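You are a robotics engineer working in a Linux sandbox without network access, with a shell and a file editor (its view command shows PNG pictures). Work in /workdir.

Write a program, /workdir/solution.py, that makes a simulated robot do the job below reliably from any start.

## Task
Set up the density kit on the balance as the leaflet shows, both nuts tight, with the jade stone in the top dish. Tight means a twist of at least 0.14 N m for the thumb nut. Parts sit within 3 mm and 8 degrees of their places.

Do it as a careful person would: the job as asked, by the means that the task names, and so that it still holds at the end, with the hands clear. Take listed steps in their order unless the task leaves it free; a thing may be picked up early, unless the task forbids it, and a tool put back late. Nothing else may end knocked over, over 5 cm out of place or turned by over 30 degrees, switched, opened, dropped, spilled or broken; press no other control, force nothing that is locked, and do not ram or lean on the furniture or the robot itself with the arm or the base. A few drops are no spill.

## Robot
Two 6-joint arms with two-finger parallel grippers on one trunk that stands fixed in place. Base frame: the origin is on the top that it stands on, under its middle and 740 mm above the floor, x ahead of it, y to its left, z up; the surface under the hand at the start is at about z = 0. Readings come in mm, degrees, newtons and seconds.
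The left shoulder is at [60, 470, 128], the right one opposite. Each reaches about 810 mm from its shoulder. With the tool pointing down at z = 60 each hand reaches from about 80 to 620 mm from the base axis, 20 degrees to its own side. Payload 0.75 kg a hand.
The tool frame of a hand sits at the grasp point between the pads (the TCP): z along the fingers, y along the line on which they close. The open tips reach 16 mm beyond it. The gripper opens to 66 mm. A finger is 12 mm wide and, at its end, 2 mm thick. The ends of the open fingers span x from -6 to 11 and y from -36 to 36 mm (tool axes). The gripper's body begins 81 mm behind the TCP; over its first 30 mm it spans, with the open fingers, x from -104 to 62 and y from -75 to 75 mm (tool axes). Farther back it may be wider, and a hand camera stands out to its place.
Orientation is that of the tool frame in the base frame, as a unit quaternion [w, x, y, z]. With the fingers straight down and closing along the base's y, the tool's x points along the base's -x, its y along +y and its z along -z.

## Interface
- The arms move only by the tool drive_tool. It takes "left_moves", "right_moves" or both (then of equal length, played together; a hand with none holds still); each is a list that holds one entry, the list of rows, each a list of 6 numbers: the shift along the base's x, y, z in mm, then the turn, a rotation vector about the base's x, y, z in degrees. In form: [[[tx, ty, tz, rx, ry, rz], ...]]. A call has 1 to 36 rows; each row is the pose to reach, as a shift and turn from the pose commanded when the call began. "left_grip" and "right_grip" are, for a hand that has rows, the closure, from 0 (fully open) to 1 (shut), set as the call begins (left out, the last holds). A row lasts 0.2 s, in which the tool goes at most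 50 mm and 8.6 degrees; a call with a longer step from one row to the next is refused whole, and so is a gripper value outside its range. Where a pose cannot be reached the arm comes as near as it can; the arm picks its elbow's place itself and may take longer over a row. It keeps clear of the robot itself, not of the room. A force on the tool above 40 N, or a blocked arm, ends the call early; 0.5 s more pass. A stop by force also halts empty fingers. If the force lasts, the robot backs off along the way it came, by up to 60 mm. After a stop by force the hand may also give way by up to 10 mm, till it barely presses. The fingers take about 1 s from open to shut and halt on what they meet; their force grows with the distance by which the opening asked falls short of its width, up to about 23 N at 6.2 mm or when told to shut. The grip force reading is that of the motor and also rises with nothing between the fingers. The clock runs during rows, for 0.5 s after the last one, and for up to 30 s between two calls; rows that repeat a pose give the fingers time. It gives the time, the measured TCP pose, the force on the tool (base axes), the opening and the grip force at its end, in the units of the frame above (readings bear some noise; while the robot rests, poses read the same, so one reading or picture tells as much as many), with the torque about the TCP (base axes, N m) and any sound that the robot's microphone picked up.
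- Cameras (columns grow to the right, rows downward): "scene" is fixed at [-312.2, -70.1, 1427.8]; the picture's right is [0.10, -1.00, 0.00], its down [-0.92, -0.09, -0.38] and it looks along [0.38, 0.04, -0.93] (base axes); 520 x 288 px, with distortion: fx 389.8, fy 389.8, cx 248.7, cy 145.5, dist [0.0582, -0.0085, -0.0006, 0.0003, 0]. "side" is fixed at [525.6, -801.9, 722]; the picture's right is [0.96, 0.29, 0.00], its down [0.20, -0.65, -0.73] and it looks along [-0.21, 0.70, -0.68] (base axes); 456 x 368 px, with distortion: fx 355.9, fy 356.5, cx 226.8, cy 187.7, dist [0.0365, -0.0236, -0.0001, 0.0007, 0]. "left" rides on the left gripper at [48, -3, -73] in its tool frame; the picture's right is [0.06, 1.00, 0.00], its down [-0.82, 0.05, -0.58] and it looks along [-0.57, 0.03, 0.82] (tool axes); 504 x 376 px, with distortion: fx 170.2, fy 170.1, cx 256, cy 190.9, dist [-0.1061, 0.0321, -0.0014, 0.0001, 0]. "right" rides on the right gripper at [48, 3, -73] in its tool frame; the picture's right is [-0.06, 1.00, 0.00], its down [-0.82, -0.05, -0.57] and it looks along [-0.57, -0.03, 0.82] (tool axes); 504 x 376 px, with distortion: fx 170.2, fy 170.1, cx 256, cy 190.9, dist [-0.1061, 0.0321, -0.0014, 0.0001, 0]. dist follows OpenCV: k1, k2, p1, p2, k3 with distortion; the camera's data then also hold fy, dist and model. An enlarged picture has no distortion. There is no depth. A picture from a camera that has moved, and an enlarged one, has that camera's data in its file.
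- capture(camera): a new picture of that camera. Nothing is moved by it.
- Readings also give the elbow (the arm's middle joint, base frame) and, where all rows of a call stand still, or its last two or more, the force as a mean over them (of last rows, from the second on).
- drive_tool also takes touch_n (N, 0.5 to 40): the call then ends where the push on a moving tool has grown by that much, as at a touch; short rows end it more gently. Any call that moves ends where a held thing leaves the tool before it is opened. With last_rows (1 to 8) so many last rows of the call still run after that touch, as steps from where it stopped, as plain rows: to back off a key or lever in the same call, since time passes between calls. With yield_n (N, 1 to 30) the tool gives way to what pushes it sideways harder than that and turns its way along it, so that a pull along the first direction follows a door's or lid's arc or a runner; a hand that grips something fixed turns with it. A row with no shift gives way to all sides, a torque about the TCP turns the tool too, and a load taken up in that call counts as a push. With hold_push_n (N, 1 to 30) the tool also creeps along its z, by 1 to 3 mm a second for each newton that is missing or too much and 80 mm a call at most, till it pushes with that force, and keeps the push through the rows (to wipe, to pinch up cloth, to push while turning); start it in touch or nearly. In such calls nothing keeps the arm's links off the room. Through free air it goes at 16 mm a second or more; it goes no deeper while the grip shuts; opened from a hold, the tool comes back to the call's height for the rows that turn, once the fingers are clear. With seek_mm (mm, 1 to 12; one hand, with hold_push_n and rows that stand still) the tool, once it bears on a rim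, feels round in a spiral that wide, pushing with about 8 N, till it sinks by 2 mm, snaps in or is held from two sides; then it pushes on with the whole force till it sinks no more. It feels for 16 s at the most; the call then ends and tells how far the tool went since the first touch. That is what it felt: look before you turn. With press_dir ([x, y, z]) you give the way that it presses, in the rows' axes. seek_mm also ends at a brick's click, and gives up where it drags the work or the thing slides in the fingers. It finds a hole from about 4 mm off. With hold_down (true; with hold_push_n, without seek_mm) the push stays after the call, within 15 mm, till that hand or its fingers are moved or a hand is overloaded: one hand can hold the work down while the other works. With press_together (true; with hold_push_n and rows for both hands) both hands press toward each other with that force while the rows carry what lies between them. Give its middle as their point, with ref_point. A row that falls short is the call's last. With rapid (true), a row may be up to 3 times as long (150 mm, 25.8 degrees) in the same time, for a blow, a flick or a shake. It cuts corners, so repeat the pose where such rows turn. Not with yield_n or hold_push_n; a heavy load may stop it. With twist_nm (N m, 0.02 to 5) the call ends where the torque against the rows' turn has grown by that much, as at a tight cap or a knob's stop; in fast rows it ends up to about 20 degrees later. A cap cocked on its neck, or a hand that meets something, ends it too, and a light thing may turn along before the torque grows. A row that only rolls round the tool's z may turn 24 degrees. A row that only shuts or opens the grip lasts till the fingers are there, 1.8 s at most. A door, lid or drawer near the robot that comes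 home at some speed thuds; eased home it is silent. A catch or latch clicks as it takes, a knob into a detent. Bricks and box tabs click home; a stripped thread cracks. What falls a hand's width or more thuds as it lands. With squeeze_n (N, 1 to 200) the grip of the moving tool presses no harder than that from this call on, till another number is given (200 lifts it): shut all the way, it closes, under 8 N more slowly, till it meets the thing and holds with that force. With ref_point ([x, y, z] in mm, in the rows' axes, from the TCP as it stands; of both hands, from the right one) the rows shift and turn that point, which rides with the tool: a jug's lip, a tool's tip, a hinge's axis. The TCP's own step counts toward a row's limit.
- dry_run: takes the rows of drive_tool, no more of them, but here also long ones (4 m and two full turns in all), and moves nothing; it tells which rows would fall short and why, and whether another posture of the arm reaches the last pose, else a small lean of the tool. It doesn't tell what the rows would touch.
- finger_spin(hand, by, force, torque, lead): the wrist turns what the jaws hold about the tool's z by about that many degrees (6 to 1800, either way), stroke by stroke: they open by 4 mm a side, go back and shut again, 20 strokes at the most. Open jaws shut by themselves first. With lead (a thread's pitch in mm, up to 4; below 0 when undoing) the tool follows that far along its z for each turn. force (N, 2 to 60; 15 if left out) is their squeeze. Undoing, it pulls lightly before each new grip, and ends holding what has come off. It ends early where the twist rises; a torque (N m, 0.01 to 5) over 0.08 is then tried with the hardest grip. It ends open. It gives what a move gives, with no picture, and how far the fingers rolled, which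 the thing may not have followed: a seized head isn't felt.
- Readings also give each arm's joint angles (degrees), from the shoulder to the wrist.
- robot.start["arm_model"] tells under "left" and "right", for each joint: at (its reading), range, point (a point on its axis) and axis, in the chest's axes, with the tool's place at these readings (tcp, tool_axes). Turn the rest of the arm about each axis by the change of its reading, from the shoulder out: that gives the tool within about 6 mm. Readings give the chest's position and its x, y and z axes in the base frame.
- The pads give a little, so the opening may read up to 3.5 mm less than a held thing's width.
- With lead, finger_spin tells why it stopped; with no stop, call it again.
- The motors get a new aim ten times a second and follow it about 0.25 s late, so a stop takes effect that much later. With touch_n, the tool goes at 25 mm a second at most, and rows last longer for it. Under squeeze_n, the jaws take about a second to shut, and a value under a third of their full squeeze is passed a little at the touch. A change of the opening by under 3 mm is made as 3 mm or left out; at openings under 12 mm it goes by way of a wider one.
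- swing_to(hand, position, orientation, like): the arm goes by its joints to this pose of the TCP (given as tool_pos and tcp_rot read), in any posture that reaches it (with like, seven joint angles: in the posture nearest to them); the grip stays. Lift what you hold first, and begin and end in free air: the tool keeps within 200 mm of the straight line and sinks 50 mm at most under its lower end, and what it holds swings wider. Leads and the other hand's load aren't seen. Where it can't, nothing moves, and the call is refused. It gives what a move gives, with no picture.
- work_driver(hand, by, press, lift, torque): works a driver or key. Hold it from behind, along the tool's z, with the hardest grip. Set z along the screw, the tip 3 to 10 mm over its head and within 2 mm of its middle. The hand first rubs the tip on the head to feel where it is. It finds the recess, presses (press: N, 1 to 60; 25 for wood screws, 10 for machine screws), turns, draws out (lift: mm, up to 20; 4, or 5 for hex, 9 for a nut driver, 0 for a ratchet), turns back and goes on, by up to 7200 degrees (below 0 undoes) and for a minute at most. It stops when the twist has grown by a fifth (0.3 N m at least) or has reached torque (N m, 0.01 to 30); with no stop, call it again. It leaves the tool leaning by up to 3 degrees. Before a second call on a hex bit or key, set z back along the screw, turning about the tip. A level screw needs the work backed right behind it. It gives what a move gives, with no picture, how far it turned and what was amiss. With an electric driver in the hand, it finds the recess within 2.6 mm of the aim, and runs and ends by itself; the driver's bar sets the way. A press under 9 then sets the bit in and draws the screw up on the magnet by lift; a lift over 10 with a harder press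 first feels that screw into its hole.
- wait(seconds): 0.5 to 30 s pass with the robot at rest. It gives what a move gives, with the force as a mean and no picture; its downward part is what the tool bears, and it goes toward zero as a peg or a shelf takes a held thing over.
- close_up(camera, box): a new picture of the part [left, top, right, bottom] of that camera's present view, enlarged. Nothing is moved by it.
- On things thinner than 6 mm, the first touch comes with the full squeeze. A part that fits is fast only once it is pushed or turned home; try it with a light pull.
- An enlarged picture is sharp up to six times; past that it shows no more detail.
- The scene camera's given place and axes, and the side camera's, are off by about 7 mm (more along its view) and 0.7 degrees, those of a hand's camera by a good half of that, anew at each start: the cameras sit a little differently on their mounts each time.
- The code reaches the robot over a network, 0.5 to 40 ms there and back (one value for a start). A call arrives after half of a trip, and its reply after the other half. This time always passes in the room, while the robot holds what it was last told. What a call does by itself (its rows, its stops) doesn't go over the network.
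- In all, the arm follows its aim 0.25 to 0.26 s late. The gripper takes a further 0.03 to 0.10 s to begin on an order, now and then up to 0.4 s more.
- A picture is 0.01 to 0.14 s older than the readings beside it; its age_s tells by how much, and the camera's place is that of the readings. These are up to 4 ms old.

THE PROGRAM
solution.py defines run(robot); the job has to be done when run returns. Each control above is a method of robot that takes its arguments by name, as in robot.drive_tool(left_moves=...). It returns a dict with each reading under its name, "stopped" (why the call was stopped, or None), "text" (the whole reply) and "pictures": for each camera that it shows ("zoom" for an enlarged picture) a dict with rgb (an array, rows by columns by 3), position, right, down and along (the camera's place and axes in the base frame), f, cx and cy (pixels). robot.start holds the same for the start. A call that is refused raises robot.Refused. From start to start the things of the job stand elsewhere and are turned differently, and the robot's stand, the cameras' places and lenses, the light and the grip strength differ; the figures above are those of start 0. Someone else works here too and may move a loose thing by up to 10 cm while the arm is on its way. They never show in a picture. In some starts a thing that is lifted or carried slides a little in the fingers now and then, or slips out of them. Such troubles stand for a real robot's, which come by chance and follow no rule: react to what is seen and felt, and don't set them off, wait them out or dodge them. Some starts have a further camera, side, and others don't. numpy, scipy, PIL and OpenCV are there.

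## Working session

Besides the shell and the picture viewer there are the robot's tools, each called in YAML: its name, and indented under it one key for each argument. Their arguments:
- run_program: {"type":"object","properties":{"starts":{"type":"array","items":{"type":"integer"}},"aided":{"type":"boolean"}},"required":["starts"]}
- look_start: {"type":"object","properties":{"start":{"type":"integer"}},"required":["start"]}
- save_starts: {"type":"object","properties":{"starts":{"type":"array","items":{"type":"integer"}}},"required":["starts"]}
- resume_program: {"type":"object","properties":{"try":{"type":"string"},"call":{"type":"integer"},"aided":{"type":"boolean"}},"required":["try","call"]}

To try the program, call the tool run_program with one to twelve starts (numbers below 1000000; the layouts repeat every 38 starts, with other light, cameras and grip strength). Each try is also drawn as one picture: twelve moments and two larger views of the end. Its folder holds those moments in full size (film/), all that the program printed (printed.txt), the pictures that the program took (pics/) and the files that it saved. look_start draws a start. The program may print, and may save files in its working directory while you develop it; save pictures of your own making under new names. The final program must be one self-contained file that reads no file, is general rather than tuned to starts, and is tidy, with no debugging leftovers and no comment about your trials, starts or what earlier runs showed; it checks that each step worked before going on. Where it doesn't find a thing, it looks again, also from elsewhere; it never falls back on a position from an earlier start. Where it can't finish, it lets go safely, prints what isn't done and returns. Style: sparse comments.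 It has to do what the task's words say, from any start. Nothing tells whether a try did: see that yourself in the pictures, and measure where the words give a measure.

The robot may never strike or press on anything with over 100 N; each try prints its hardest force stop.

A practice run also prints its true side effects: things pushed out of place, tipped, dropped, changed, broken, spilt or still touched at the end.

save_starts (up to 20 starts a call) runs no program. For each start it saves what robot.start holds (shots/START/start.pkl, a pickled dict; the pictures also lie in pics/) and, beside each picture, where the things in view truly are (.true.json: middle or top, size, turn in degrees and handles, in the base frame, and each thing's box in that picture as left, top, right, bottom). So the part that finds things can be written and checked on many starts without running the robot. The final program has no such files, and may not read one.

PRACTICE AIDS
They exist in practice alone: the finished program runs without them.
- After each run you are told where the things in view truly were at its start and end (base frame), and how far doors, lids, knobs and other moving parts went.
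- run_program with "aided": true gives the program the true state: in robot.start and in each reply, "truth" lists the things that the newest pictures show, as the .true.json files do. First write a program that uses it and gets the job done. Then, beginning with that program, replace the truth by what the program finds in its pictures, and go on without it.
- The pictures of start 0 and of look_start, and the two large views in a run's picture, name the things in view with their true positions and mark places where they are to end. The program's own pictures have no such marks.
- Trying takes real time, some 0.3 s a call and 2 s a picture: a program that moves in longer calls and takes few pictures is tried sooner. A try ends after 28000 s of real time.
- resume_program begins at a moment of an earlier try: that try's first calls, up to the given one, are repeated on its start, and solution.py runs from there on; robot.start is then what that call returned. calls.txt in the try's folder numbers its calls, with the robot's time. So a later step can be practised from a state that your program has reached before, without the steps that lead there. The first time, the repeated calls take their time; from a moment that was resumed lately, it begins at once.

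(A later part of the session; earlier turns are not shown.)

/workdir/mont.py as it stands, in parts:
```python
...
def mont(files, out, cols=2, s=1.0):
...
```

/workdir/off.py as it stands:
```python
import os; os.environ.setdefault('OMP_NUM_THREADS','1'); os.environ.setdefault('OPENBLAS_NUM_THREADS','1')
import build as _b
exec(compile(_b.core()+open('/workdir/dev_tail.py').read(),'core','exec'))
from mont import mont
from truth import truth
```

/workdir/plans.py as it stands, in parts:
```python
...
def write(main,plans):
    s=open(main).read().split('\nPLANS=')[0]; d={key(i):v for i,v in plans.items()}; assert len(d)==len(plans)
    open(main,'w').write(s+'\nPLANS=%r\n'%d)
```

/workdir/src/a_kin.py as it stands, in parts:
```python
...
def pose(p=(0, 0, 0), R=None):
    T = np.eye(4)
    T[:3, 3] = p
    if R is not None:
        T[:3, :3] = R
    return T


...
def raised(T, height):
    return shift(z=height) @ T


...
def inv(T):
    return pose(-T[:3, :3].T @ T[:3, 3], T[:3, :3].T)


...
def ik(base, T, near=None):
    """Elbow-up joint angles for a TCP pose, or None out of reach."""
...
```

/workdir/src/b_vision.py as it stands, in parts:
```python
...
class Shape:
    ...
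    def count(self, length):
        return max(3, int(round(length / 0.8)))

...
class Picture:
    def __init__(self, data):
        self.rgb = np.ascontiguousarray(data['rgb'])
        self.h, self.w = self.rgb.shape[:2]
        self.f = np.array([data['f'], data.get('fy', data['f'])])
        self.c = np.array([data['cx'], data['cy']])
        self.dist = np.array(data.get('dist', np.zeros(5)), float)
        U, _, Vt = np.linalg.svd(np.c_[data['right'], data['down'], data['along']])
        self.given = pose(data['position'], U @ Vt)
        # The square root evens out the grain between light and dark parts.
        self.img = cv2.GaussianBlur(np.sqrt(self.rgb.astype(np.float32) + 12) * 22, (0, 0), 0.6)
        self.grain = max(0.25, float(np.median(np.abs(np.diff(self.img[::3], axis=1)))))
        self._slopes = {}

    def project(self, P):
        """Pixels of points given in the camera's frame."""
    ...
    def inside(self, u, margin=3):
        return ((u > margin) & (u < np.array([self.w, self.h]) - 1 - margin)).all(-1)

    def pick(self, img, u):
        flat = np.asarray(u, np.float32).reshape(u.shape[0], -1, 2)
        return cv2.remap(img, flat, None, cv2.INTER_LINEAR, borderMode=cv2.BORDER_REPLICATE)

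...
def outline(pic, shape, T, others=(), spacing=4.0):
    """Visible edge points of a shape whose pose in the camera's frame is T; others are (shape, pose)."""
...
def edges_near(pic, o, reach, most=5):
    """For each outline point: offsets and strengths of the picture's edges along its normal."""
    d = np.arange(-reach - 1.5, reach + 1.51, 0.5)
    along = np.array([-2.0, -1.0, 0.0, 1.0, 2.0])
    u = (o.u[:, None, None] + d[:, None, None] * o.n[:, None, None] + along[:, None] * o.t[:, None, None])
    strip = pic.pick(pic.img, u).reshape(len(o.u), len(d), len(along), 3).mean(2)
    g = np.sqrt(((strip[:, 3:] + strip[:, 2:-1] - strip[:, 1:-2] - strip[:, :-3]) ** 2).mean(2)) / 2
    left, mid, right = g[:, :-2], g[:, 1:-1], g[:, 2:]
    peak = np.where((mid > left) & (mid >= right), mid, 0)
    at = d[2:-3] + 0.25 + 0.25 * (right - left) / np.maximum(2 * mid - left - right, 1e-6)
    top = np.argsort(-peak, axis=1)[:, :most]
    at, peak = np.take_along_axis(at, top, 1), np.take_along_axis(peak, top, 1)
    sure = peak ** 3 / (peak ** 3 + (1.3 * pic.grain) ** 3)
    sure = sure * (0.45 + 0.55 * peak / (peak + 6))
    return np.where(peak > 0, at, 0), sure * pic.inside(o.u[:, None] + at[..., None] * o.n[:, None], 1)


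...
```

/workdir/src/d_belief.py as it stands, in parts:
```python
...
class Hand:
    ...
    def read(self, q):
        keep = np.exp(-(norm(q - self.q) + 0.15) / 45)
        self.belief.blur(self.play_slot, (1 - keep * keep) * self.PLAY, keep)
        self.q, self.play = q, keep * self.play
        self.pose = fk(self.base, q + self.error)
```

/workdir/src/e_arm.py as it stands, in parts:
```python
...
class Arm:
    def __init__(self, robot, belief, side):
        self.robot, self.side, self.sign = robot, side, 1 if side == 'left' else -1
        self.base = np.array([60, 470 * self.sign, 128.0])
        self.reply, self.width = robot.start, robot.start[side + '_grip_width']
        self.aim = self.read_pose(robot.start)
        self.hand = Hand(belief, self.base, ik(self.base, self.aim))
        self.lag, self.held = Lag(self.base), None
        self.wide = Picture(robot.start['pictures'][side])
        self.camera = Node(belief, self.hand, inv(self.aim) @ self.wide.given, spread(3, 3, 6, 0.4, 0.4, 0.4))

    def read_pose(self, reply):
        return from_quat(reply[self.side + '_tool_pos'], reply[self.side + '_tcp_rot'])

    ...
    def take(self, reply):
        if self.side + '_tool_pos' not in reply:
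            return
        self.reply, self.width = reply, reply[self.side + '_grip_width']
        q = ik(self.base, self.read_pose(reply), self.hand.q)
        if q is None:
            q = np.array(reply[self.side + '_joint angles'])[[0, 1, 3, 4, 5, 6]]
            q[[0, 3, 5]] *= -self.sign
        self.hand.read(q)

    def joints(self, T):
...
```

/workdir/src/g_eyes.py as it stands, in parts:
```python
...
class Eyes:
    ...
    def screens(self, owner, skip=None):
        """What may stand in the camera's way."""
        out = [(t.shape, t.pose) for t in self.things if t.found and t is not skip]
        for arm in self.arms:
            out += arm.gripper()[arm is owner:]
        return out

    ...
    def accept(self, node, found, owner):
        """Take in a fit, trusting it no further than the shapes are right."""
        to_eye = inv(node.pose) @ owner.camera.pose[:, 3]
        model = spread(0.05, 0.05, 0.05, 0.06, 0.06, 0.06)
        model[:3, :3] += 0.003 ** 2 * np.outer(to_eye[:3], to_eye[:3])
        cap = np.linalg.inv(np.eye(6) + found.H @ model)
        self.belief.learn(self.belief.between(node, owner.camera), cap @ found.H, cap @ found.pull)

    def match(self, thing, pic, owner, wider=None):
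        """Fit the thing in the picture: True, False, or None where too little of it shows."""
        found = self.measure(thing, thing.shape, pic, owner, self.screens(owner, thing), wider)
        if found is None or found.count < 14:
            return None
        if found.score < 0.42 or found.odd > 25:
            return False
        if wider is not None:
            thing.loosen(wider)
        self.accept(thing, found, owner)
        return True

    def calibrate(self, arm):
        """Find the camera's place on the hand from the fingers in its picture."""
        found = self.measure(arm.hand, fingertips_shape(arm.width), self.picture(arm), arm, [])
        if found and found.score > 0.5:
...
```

View /workdir/tmp/a.png

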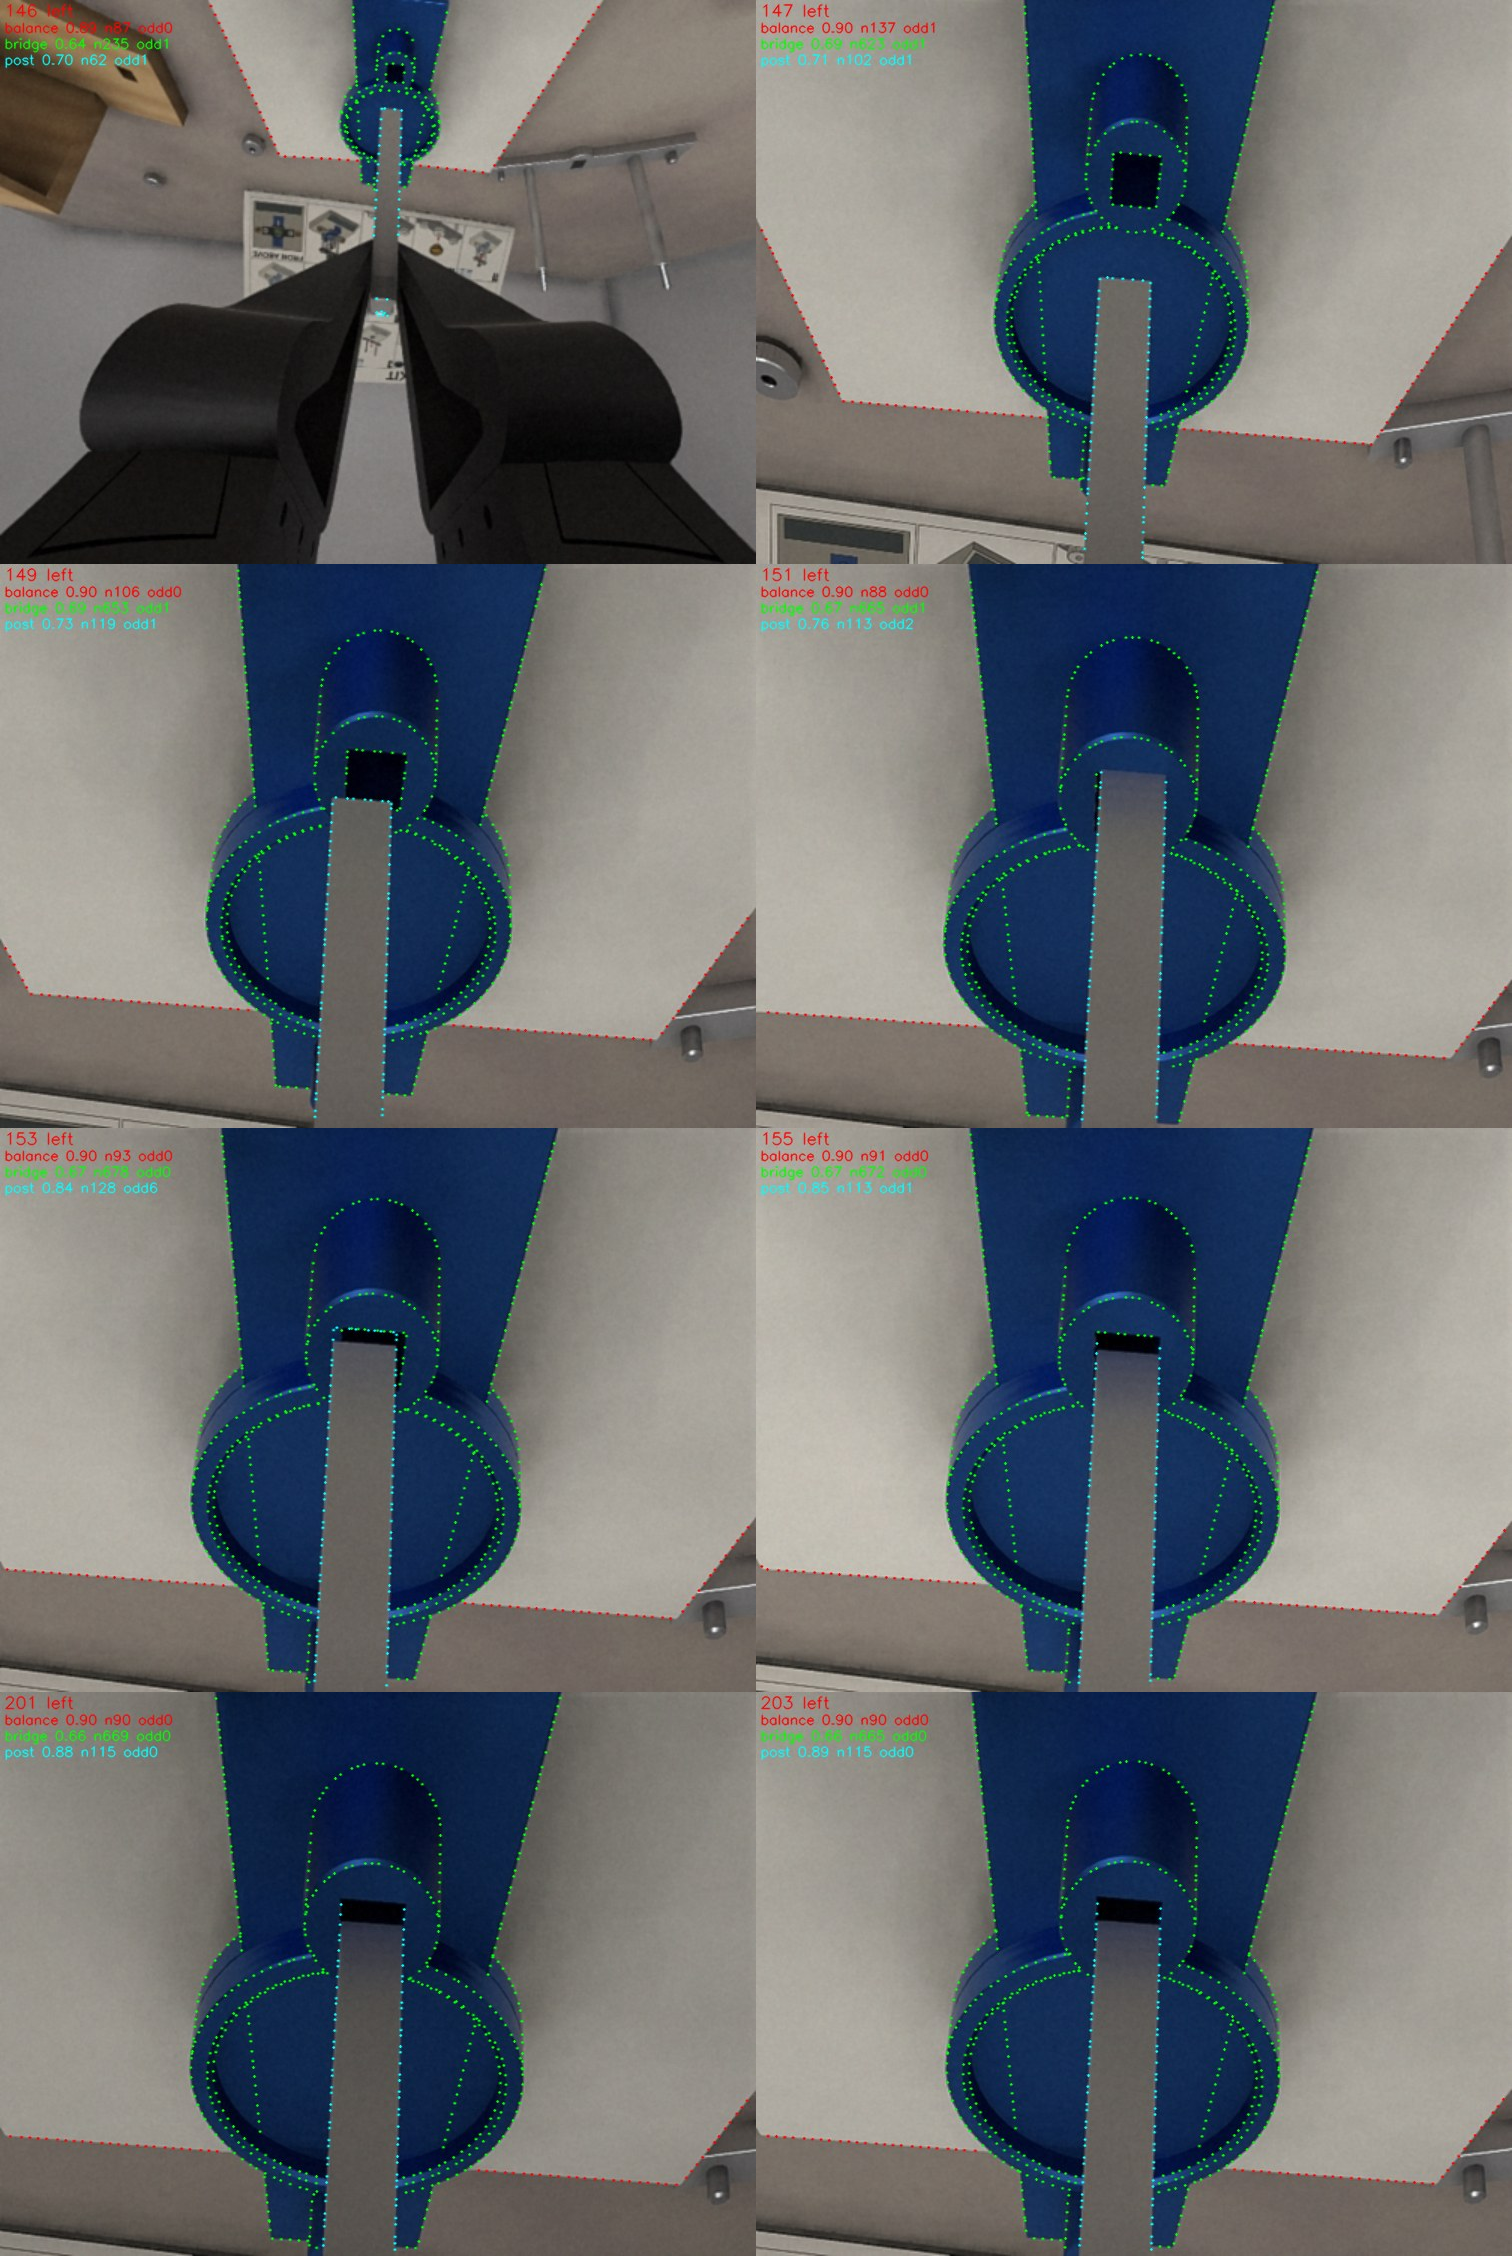

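```bash
cd /workdir; cat t_plan.py t_why.py truth.py mont.py; grep -h "(wide)" runs/011*/log.txt | cut -c1-120 | head -20; python3 - <<'E'
import pickle
for s in (7,11):
    d=pickle.load(open(f'runs/011_start{s}/survey.pkl','rb')); print(s,len(d['shots']),[(x['side'][0],x['zoom']) for x in d['shots']][:14])
    for t in d['truth']: print('  ',t['name'],t['centre'],t['yaw'],t['foot_top_z'])
E
```

```text
exec(open('off.py').read())
class Mock:
    """Perfect kinematic robot, no pictures."""
    def __init__(s,i):
        s.start=pickle.load(open(f'shots/{i}/start.pkl','rb'))
def mock_job(i,post=0):
    job=Job(Mock(i)); set_truth(job,truth(i),post); job.rows=0
    for arm in job.arms:
        def follow(path,pace=1,arm=arm,**k): arm.hand.read(path[-1]); job.rows+=len(path)
        def grip(w,arm=arm,**k): arm.width=w
        arm.follow,arm.grip,arm.relax=follow,grip,lambda:None
    job.see=lambda *a,**k:True; job.see_held=job.see; job.see_seat=job.see; job.settle=job.see
    def close_on(arm,thing,G,width): arm.width=width; thing.hang_on(arm.hand); arm.held=thing
    job.close_on=close_on
    def insert(arm,base,seat,s,*a):
        T=base.pose@seat@inv(arm.held.local)
        job.go(arm,raised(T,s.gate+22)); job.slide(arm,T); q=arm.q
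        job.txt+='>%s%.0f(%.1f)'%(arm.side[0],angle(T[:3,2],-UP)*np.sign(-T[2,0]+1e-3),strain(arm,q))
    job.insert=insert
    pd,ho=job.put_down,job.hand_over
    def put_down(arm,X): job.txt+='>PUT'; pd(arm,X)
    def hand_over(arm,*a): job.txt+='>HO'+arm.side[0]; ho(arm,*a)
    job.put_down,job.hand_over=put_down,hand_over
    return job
if __name__=='__main__':
  for i in map(int,sys.argv[1:]):
    job=mock_job(i); job.txt=''; t0=time.time()
    for arm in job.arms: job.park(arm)
    for s in STEPS:
        job.txt+=' '+s.name[:4]; t=time.time()
        try: job.mount(s)
        except Trouble as e:
            job.txt+='!!!'+str(e)
            for a in job.arms: a.held=None; a.hand.read(ik(a.base,shift(300,480*a.sign-20,300)@ry(175)))
            th=next(t for t in job.things if t.name==s.name and not t.done); th.put(*job.seats(s),np.eye(6)); th.done=True
        if time.time()-t>6: job.txt+='[%.0fs]'%(time.time()-t)
    print(i,'%.0fs'%(time.time()-t0),job.txt,flush=True)
exec(open('t_plan.py').read().split("if __name__")[0])
def setup(i,upto,post=0):
    job=mock_job(i,post); job.txt=''
    for arm in job.arms: job.park(arm)
    for s in STEPS[:upto]:
        th=next(t for t in job.things if t.name==s.name and not t.done); th.put(*job.seats(s),np.eye(6)); th.done=True
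    return job
def why(job,thing,poses,grips,rise,spare):
    for arm in job.arms:
        ob=job.plan.obstacles(arm,[thing]); row=[]
        for G,w,_ in grips:
            e=[job.plan.effort(arm,X@G,rise) for X in poses]; c,k=job.plan.best_pose(arm,poses,G,min(66,w+spare),rise,ob,300)
            row.append('%.0f:%s'%(angle((poses[0]@G)[:3,2],-UP)*np.sign(-(poses[0]@G)[2,0]+1e-3),'R' if min(e)>300 else 'C' if k is None else '%.1f'%c))
        print('   ',arm.side,' '.join(row))
if __name__=='__main__':
  k=int(sys.argv[1])
  for i in map(int,sys.argv[2:]):
    job=setup(i,k); s=STEPS[k]; base,seat=job.seats(s)
    for th in [t for t in job.things if t.name==s.name and not t.done]:
        print(i,s.name,'at',th.pose[:3,3].round(),'seat',(base.pose@seat)[:3,3].round(),'yaw %.0f'%yaw_of(job.the('balance').pose))
        if s.name!='post': why(job,th,[th.pose@S for S in th.turns()],th.kind.grips,s.lift,18)
    print('   ->'); why(job,th,[base.pose@seat@S for S in th.turns()],th.kind.grips,s.gate+22,12)
import json,glob
def truth(i):
    T={}
    for f in glob.glob(f'/workdir/shots/{i}/pics/*.true.json'):
        for t in json.load(open(f))['things']:
            T[(t['name'],tuple(t['centre']))]=t
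    return list(T.values())
import sys, cv2, numpy as np
def mont(files, out, cols=2, s=1.0):
    ims=[cv2.imread(f) if isinstance(f,str) else f for f in files]
    ims=[cv2.resize(i,None,fx=s,fy=s,interpolation=cv2.INTER_CUBIC if s>1 else cv2.INTER_AREA) for i in ims]
    h=max(i.shape[0] for i in ims); w=max(i.shape[1] for i in ims)
    rows=(len(ims)+cols-1)//cols
    M=np.zeros((rows*h,cols*w,3),np.uint8)
    for k,i in enumerate(ims):
        M[(k//cols)*h:(k//cols)*h+i.shape[0],(k%cols)*w:(k%cols)*w+i.shape[1]]=i
    cv2.imwrite(out,M)
if __name__=='__main__':
    mont(sys.argv[4:],sys.argv[1],int(sys.argv[2]),float(sys.argv[3]))
 101   208     fit frame(wide) 0.65 n459 odd 5.1 [ 1.67  7.25 -0.3   2.71 -0.81 -2.15]
  99   220     fit frame(wide) 0.65 n677 odd 3.2 [-2.78 -5.28  1.92 -2.28  1.33 -0.59]
7 41 [('s', False), ('s', True), ('s', True), ('s', True), ('s', True), ('s', True), ('s', True), ('s', True), ('s', True), ('s', True), ('s', True), ('s', True), ('s', True), ('s', True)]
   density balance [342.0, -63.0, 32.0] -105.0 [0.0, 64.0]
   dust collar [153.0, 10.0, 5.0] -88.0 [0.0, 9.0]
   weighing frame [393.0, 187.0, 76.0] -92.0 [0.0, 151.0]
   counterweight [490.0, -113.0, 6.0] 27.0 [0.0, 12.0]
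   counterweight [193.0, -432.0, 6.0] -108.0 [0.0, 12.0]
   beaker bridge [239.0, 246.0, 28.0] 94.0 [0.0, 55.0]
   small beaker [407.0, 379.0, 35.0] 3.0 [0.0, 70.0]
   thermometer post [374.0, -467.0, 5.0] 93.0 [-1.0, 11.0]
   thermometer [339.0, -291.0, 102.0] -102.0 [60.0, 144.0]
   cross bar [335.0, 250.0, 5.0] -90.0 [0.0, 10.0]
   basket hanger [327.0, -347.0, 86.0] -102.0 [26.0, 145.0]
   weighing dish [261.0, -325.0, 9.0] 177.0 [0.0, 17.0]
   jade stone [477.0, 212.0, 7.0] 97.0 [0.0, 14.0]
   thumb nut [167.0, -248.0, 7.0] 109.0 [0.0, 13.0]
   thumb nut [204.0, -323.0, 7.0] -66.0 [0.0, 13.0]
   leaflet [619.0, -50.0, 133.0] -90.0 [0.0, 265.0]
   parts holder [344.0, -297.0, 64.0] -102.0 [0.0, 128.0]
11 41 [('s', False), ('s', True), ('s', True), ('s', True), ('s', True), ('s', True), ('s', True), ('s', True), ('s', True), ('s', True), ('s', True), ('s', True), ('s', True), ('s', True)]
   density balance [330.0, 40.0, 32.0] -166.0 [0.0, 64.0]
   dust collar [287.0, -384.0, 5.0] 96.0 [0.0, 9.0]
   weighing frame [401.0, 281.0, 76.0] -86.0 [0.0, 151.0]
   counterweight [482.0, -43.0, 6.0] -45.0 [0.0, 12.0]
   counterweight [520.0, -224.0, 6.0] 125.0 [0.0, 12.0]
   beaker bridge [311.0, 254.0, 28.0] 174.0 [0.0, 55.0]
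   small beaker [147.0, 196.0, 35.0] -165.0 [0.0, 70.0]
   thermometer post [151.0, -274.0, 5.0] -96.0 [-1.0, 11.0]
   thermometer [403.0, -229.0, 102.0] -84.0 [60.0, 144.0]
   cross bar [392.0, 443.0, 5.0] -177.0 [0.0, 10.0]
   basket hanger [409.0, -286.0, 86.0] -84.0 [26.0, 145.0]
   weighing dish [62.0, -58.0, 9.0] 0.0 [0.0, 17.0]
   jade stone [230.0, 266.0, 7.0] 4.0 [0.0, 14.0]
   thumb nut [285.0, -260.0, 7.0] -147.0 [0.0, 13.0]
   thumb nut [115.0, -182.0, 7.0] 180.0 [0.0, 13.0]
   parts holder [410.0, -233.0, 64.0] -84.0 [0.0, 128.0]
```

```bash
cd /workdir; for f in runs/011*/log.txt; do grep -A2 " pick " $f | grep -E "pick|fit" | awk -v f=${f:14:2} '/pick/{p=$4" "$5" "$7; n=0} /fit/{if(n++==0) print f,p,$4,$5,$6,$8,$9,$10,$11,$12,$13}' ; done | cut -c1-100; ls runs/011_start7/pics | head -3; python3 - <<'E'
import pickle,cv2,numpy as np
d=pickle.load(open('runs/011_start7/survey.pkl','rb'))
from mont import mont
S=[s for s in d['shots'] if s['side']=='right']
print({k:(v if k!='rgb' else 0) for k,v in d['shots'][1]['data'].items()},{k:(v if k!='rgb' else 0) for k,v in d['shots'][0]['data'].items()})
mont([cv2.imdecode(s['data']['rgb'],1)[...,::-1].copy() for s in S[:10]],'tmp/a.png',4,.8)
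E
```

```text
11 right collar 10 collar 0.63 n284 0.7 [-3.77 0.32 -1.53 0.03 0.05
11 left frame 10 frame 0.65 n400 0.1 [ 0.65 1.13 -0.05 -0.04
11 right weight 40 weight 0.67 n204 1.4 [-0.3 -2.09 -0.57 -0.36 0.35
12 left frame 20 frame 0.60 n429 9.2 [-6.85 -7.57 -0.9 0.35 0.06
12 left bar 20 bar 0.39 n244 10.7 [ 4.81 8.9 -1.1 0.46
13 right bridge 10 bridge 0.64 n550 21.8 [-0.45 4.12 3.81 -0.55 1.75
13 right post 0 post 0.59 n225 1.2 [-1.69 -0.23 1.46 1.29 -0.62
13 right thermometer 20 holder 0.75 n456 10.6 [ 0.03 1.65 0.77 -0.19
15 left frame 40 frame 0.59 n364 0.8 [-1.43 -1.31 -0.57 0. -0.22
15 right bridge 10 bridge 0.72 n578 1.5 [ 3.39 -0.2 0.03 0.04
15 left beaker 20 beaker 0.49 n339 1.4 [ 0.78 -2.28 -0.6 0.21
15 right beaker 4 beaker 0.70 n357 0.6 [ 1.63 1.97 -0.26 0.24
18 left frame 30 frame 0.67 n511 0.3 [ 0.7 2.13 -0.89 0.13
18 left bar 30 bar 0.78 n260 0.6 [ 0.86 -0.37 -0.92 -0.06
18 right nut 10 nut 0.44 n226 2.1 [-1.63 2.65 -1.69 0.01 -0.27
19 left frame 40 frame 0.66 n421 1.4 [-0.47 -0.23 -2.21 0.28 -0.
19 left bar 40 bar 0.78 n288 4.5 [-0.14 1.27 -2.63 -0.17 0.19
2/ left bridge 20 bridge 0.71 n526 4.4 [ 3.45 3.79 -1.76 -0.36
2/ right post 0 post 0.81 n189 0.3 [ 1.33 0.46 0.4 0.03
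3/ left frame 30 frame 0.68 n505 0.6 [ 0.02 -2.25 -0.14 0.13
3/ left bar 10 bar 0.75 n263 0.4 [-1.57 0.76 -0.42 0.04 -0.09
3/ left bar 50 bar 0.74 n299 0.1 [-0.13 -0.34 -0.62 -0.38 0.27
4/ left frame 20 frame 0.58 n431 0.7 [ 0.61 1.04 -0.64 -0.27
4/ left bar 10 bar 0.66 n253 1.0 [ 1.03 1.49 -0.97 0.01
4/ right bar 10 bar 0.70 n255 0.2 [-0.27 -0.61 -1.23 0.2 0.33
4/ right nut 0 nut 0.52 n236 0.7 [ 1.61 -0.62 -0.14 0.01
6/ left bridge 0 bridge 0.69 n594 0.4 [-1.74 1.98 0.8 0.15 0.15
6/ right post 30 post 0.56 n148 3.8 [-1.43 0.49 3.57 -0.36 3.52
6/ right thermometer 30 holder 0.69 n502 1.9 [ 0.31 3.09 -0.9 0.2
7/ left frame 30 frame 0.66 n527 1.0 [-0.52 -2.42 -0.81 0.13 0.05
8/ right bridge 0 bridge 0.71 n610 1.8 [-2.64 0.14 0.94 0.43 -0.1
8/ right post 0 post 0.67 n179 3.6 [-1.77 -4.72 -1.34 -0.65 3.65
8/ right thermometer 20 holder 0.79 n469 3.5 [-2.4 4.2 -1.43 0.07 0.13
000_left.json
000_left.png
000_right.json
{'position': array([ 622.1, -106. , 1064.4]), 'right': array([0.3761, 0.9266, 0.    ]), 'down': array([ 0.8687, -0.3526, -0.3478]), 'along': array([-0.3223,  0.1308, -0.9376]), 'f': 1555.9, 'cx': 916.6, 'cy': 516.0, 'age_s': 0.086, 'rgb': 0} {'position': array([ 622.1, -106. , 1064.4]), 'right': array([0.3761, 0.9266, 0.    ]), 'down': array([ 0.8687, -0.3526, -0.3478]), 'along': array([-0.3223,  0.1308, -0.9376]), 'f': 359.9, 'cx': 248.7, 'cy': 145.5, 'fy': 359.9, 'dist': array([ 0.0582, -0.0085, -0.0006,  0.0003,  0.    ]), 'model': 'radial', 'age_s': 0.066, 'rgb': 0}
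```

View /workdir/tmp/a.png

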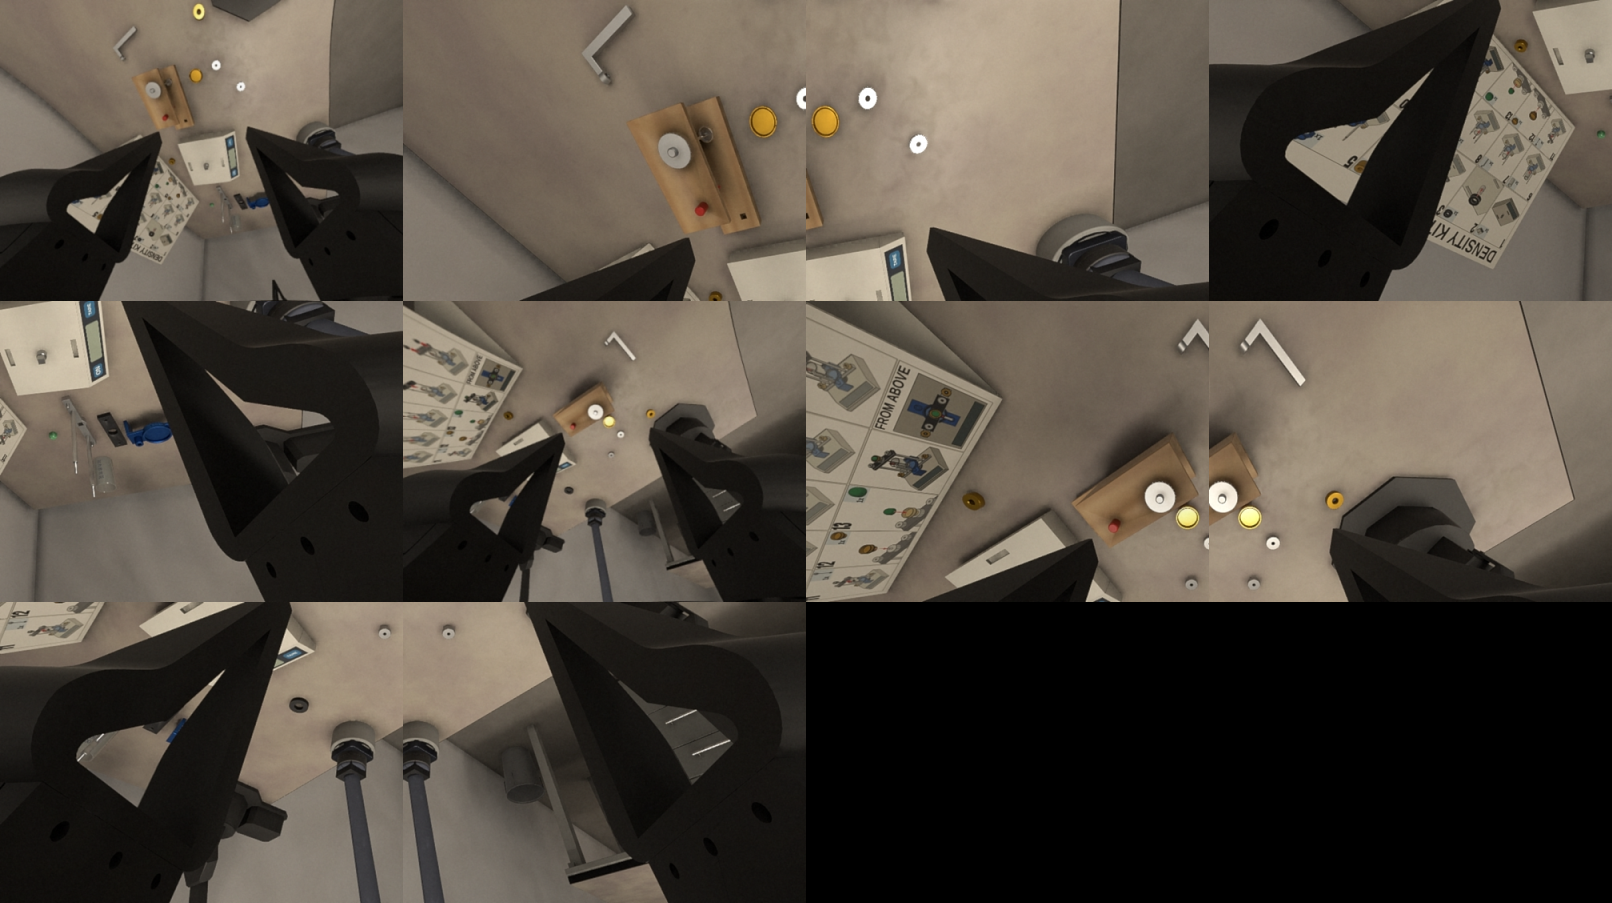

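```bash
cd /workdir; cp -r src tmp/src_ctx3; python3 - <<'E'
import re
def sub(f,a,b,n=1):
    s=open(f).read(); assert s.count(a)>=1,(f,a); assert n==0 or s.count(a)==n,(f,a,s.count(a)); open(f,'w').write(s.replace(a,b))
sub('src/e_arm.py','''        q = ik(self.base, self.read_pose(reply), self.hand.q)
        if q is None:
            q = np.array(reply[self.side + '_joint angles'])[[0, 1, 3, 4, 5, 6]]
            q[[0, 3, 5]] *= -self.sign
        self.hand.read(q)
''','''        coarse = np.array(reply[self.side + '_joint angles'])[[0, 1, 3, 4, 5, 6]]
        coarse[[0, 3, 5]] *= -self.sign
        q = ik(self.base, self.read_pose(reply), coarse)
        self.hand.read(coarse if q is None else q)

    @property
    def twist(self):
        """The torque (N m) with which the held thing resists a clockwise turn about the vertical."""
        z = self.hand.pose[:3, 2]
        return float(z @ self.reply[self.side + '_torque'] / z[2])
''')
sub('src/b_vision.py','''        self._slopes = {}

''','''        self.claimed, self._slopes = np.zeros((self.h, self.w), np.float32), {}

    def claim(self, o):
        """Marks the outline's edges as explained, so that other things do not latch onto them."""
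        ends = np.round(16 * np.stack([o.u - 3 * o.t, o.u + 3 * o.t], 1)).astype(np.int32)
        cv2.polylines(self.claimed, list(ends), False, 1.0, 2, shift=4)

''')
sub('src/b_vision.py','''    return np.where(peak > 0, at, 0), sure * pic.inside(o.u[:, None] + at[..., None] * o.n[:, None], 1)
''','''    at = np.where(peak > 0, at, 0)
    u = o.u[:, None] + at[..., None] * o.n[:, None]
    return at, sure * pic.inside(u, 1) * (1 - 0.7 * pic.pick(pic.claimed, u))
''')
sub('src/g_eyes.py','''        out = [(t.shape, t.pose) for t in self.things if t.found and t is not skip]
''','''        give = 2.5 * (skip is getattr(owner, 'held', None))
        out = [(t.shape, raised(t.pose, -give)) for t in self.things if t.found and t is not skip]
''')
sub('src/g_eyes.py','''        self.accept(thing, found, owner)
        return True
''','''        self.accept(thing, found, owner)
        C = inv(owner.camera.pose)
        pic.claim(outline(pic, thing.shape, C @ found.T, [(t.shape, C @ t.pose) for t in self.things
                                                         if t.found and t is not thing and t.parent not in self.hands]))
        return True
''')
sub('src/g_eyes.py','''        self.wide = Picture(robot''','''        self.hands = [arm.hand for arm in arms]
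        self.wide = Picture(robot''')
E
sed -n 1,25p src/g_eyes.py
```

```text
# ---------------------------------------------------------------- seeing
class Eyes:
    def __init__(self, robot, belief, arms, things):
        self.robot, self.belief, self.arms, self.things = robot, belief, arms, things
        self.hands = [arm.hand for arm in arms]
        self.wide = Picture(robot.start['pictures']['scene'])
        self.camera, self.side = Node(belief, None, self.wide.given, spread(7, 7, 14, 0.7, 0.7, 0.7)), 'scene'

    def picture(self, owner, points=None):
        """A picture from the camera of an arm or of the scene, enlarged round the points if they are given."""
        wide, box = owner.wide, None
        if points is not None:
            size = np.array([wide.w, wide.h], float)
            u = np.clip(wide.project(apply(inv(owner.camera.pose), points)), 0, size)
            share = max(((u.max(0) - u.min(0) + 8) / size).max(), 1 / 6)
            corner = np.clip((u.max(0) + u.min(0) - share * size) / 2, 0, (1 - share) * size)
            box = np.r_[corner, corner + share * size].tolist() if share < 0.8 else None
        reply = self.robot.close_up(camera=owner.side, box=box) if box else self.robot.capture(camera=owner.side)
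        if owner in self.arms:
            owner.take(reply)
        return Picture(reply['pictures']['zoom' if box else owner.side])

    def screens(self, owner, skip=None):
```

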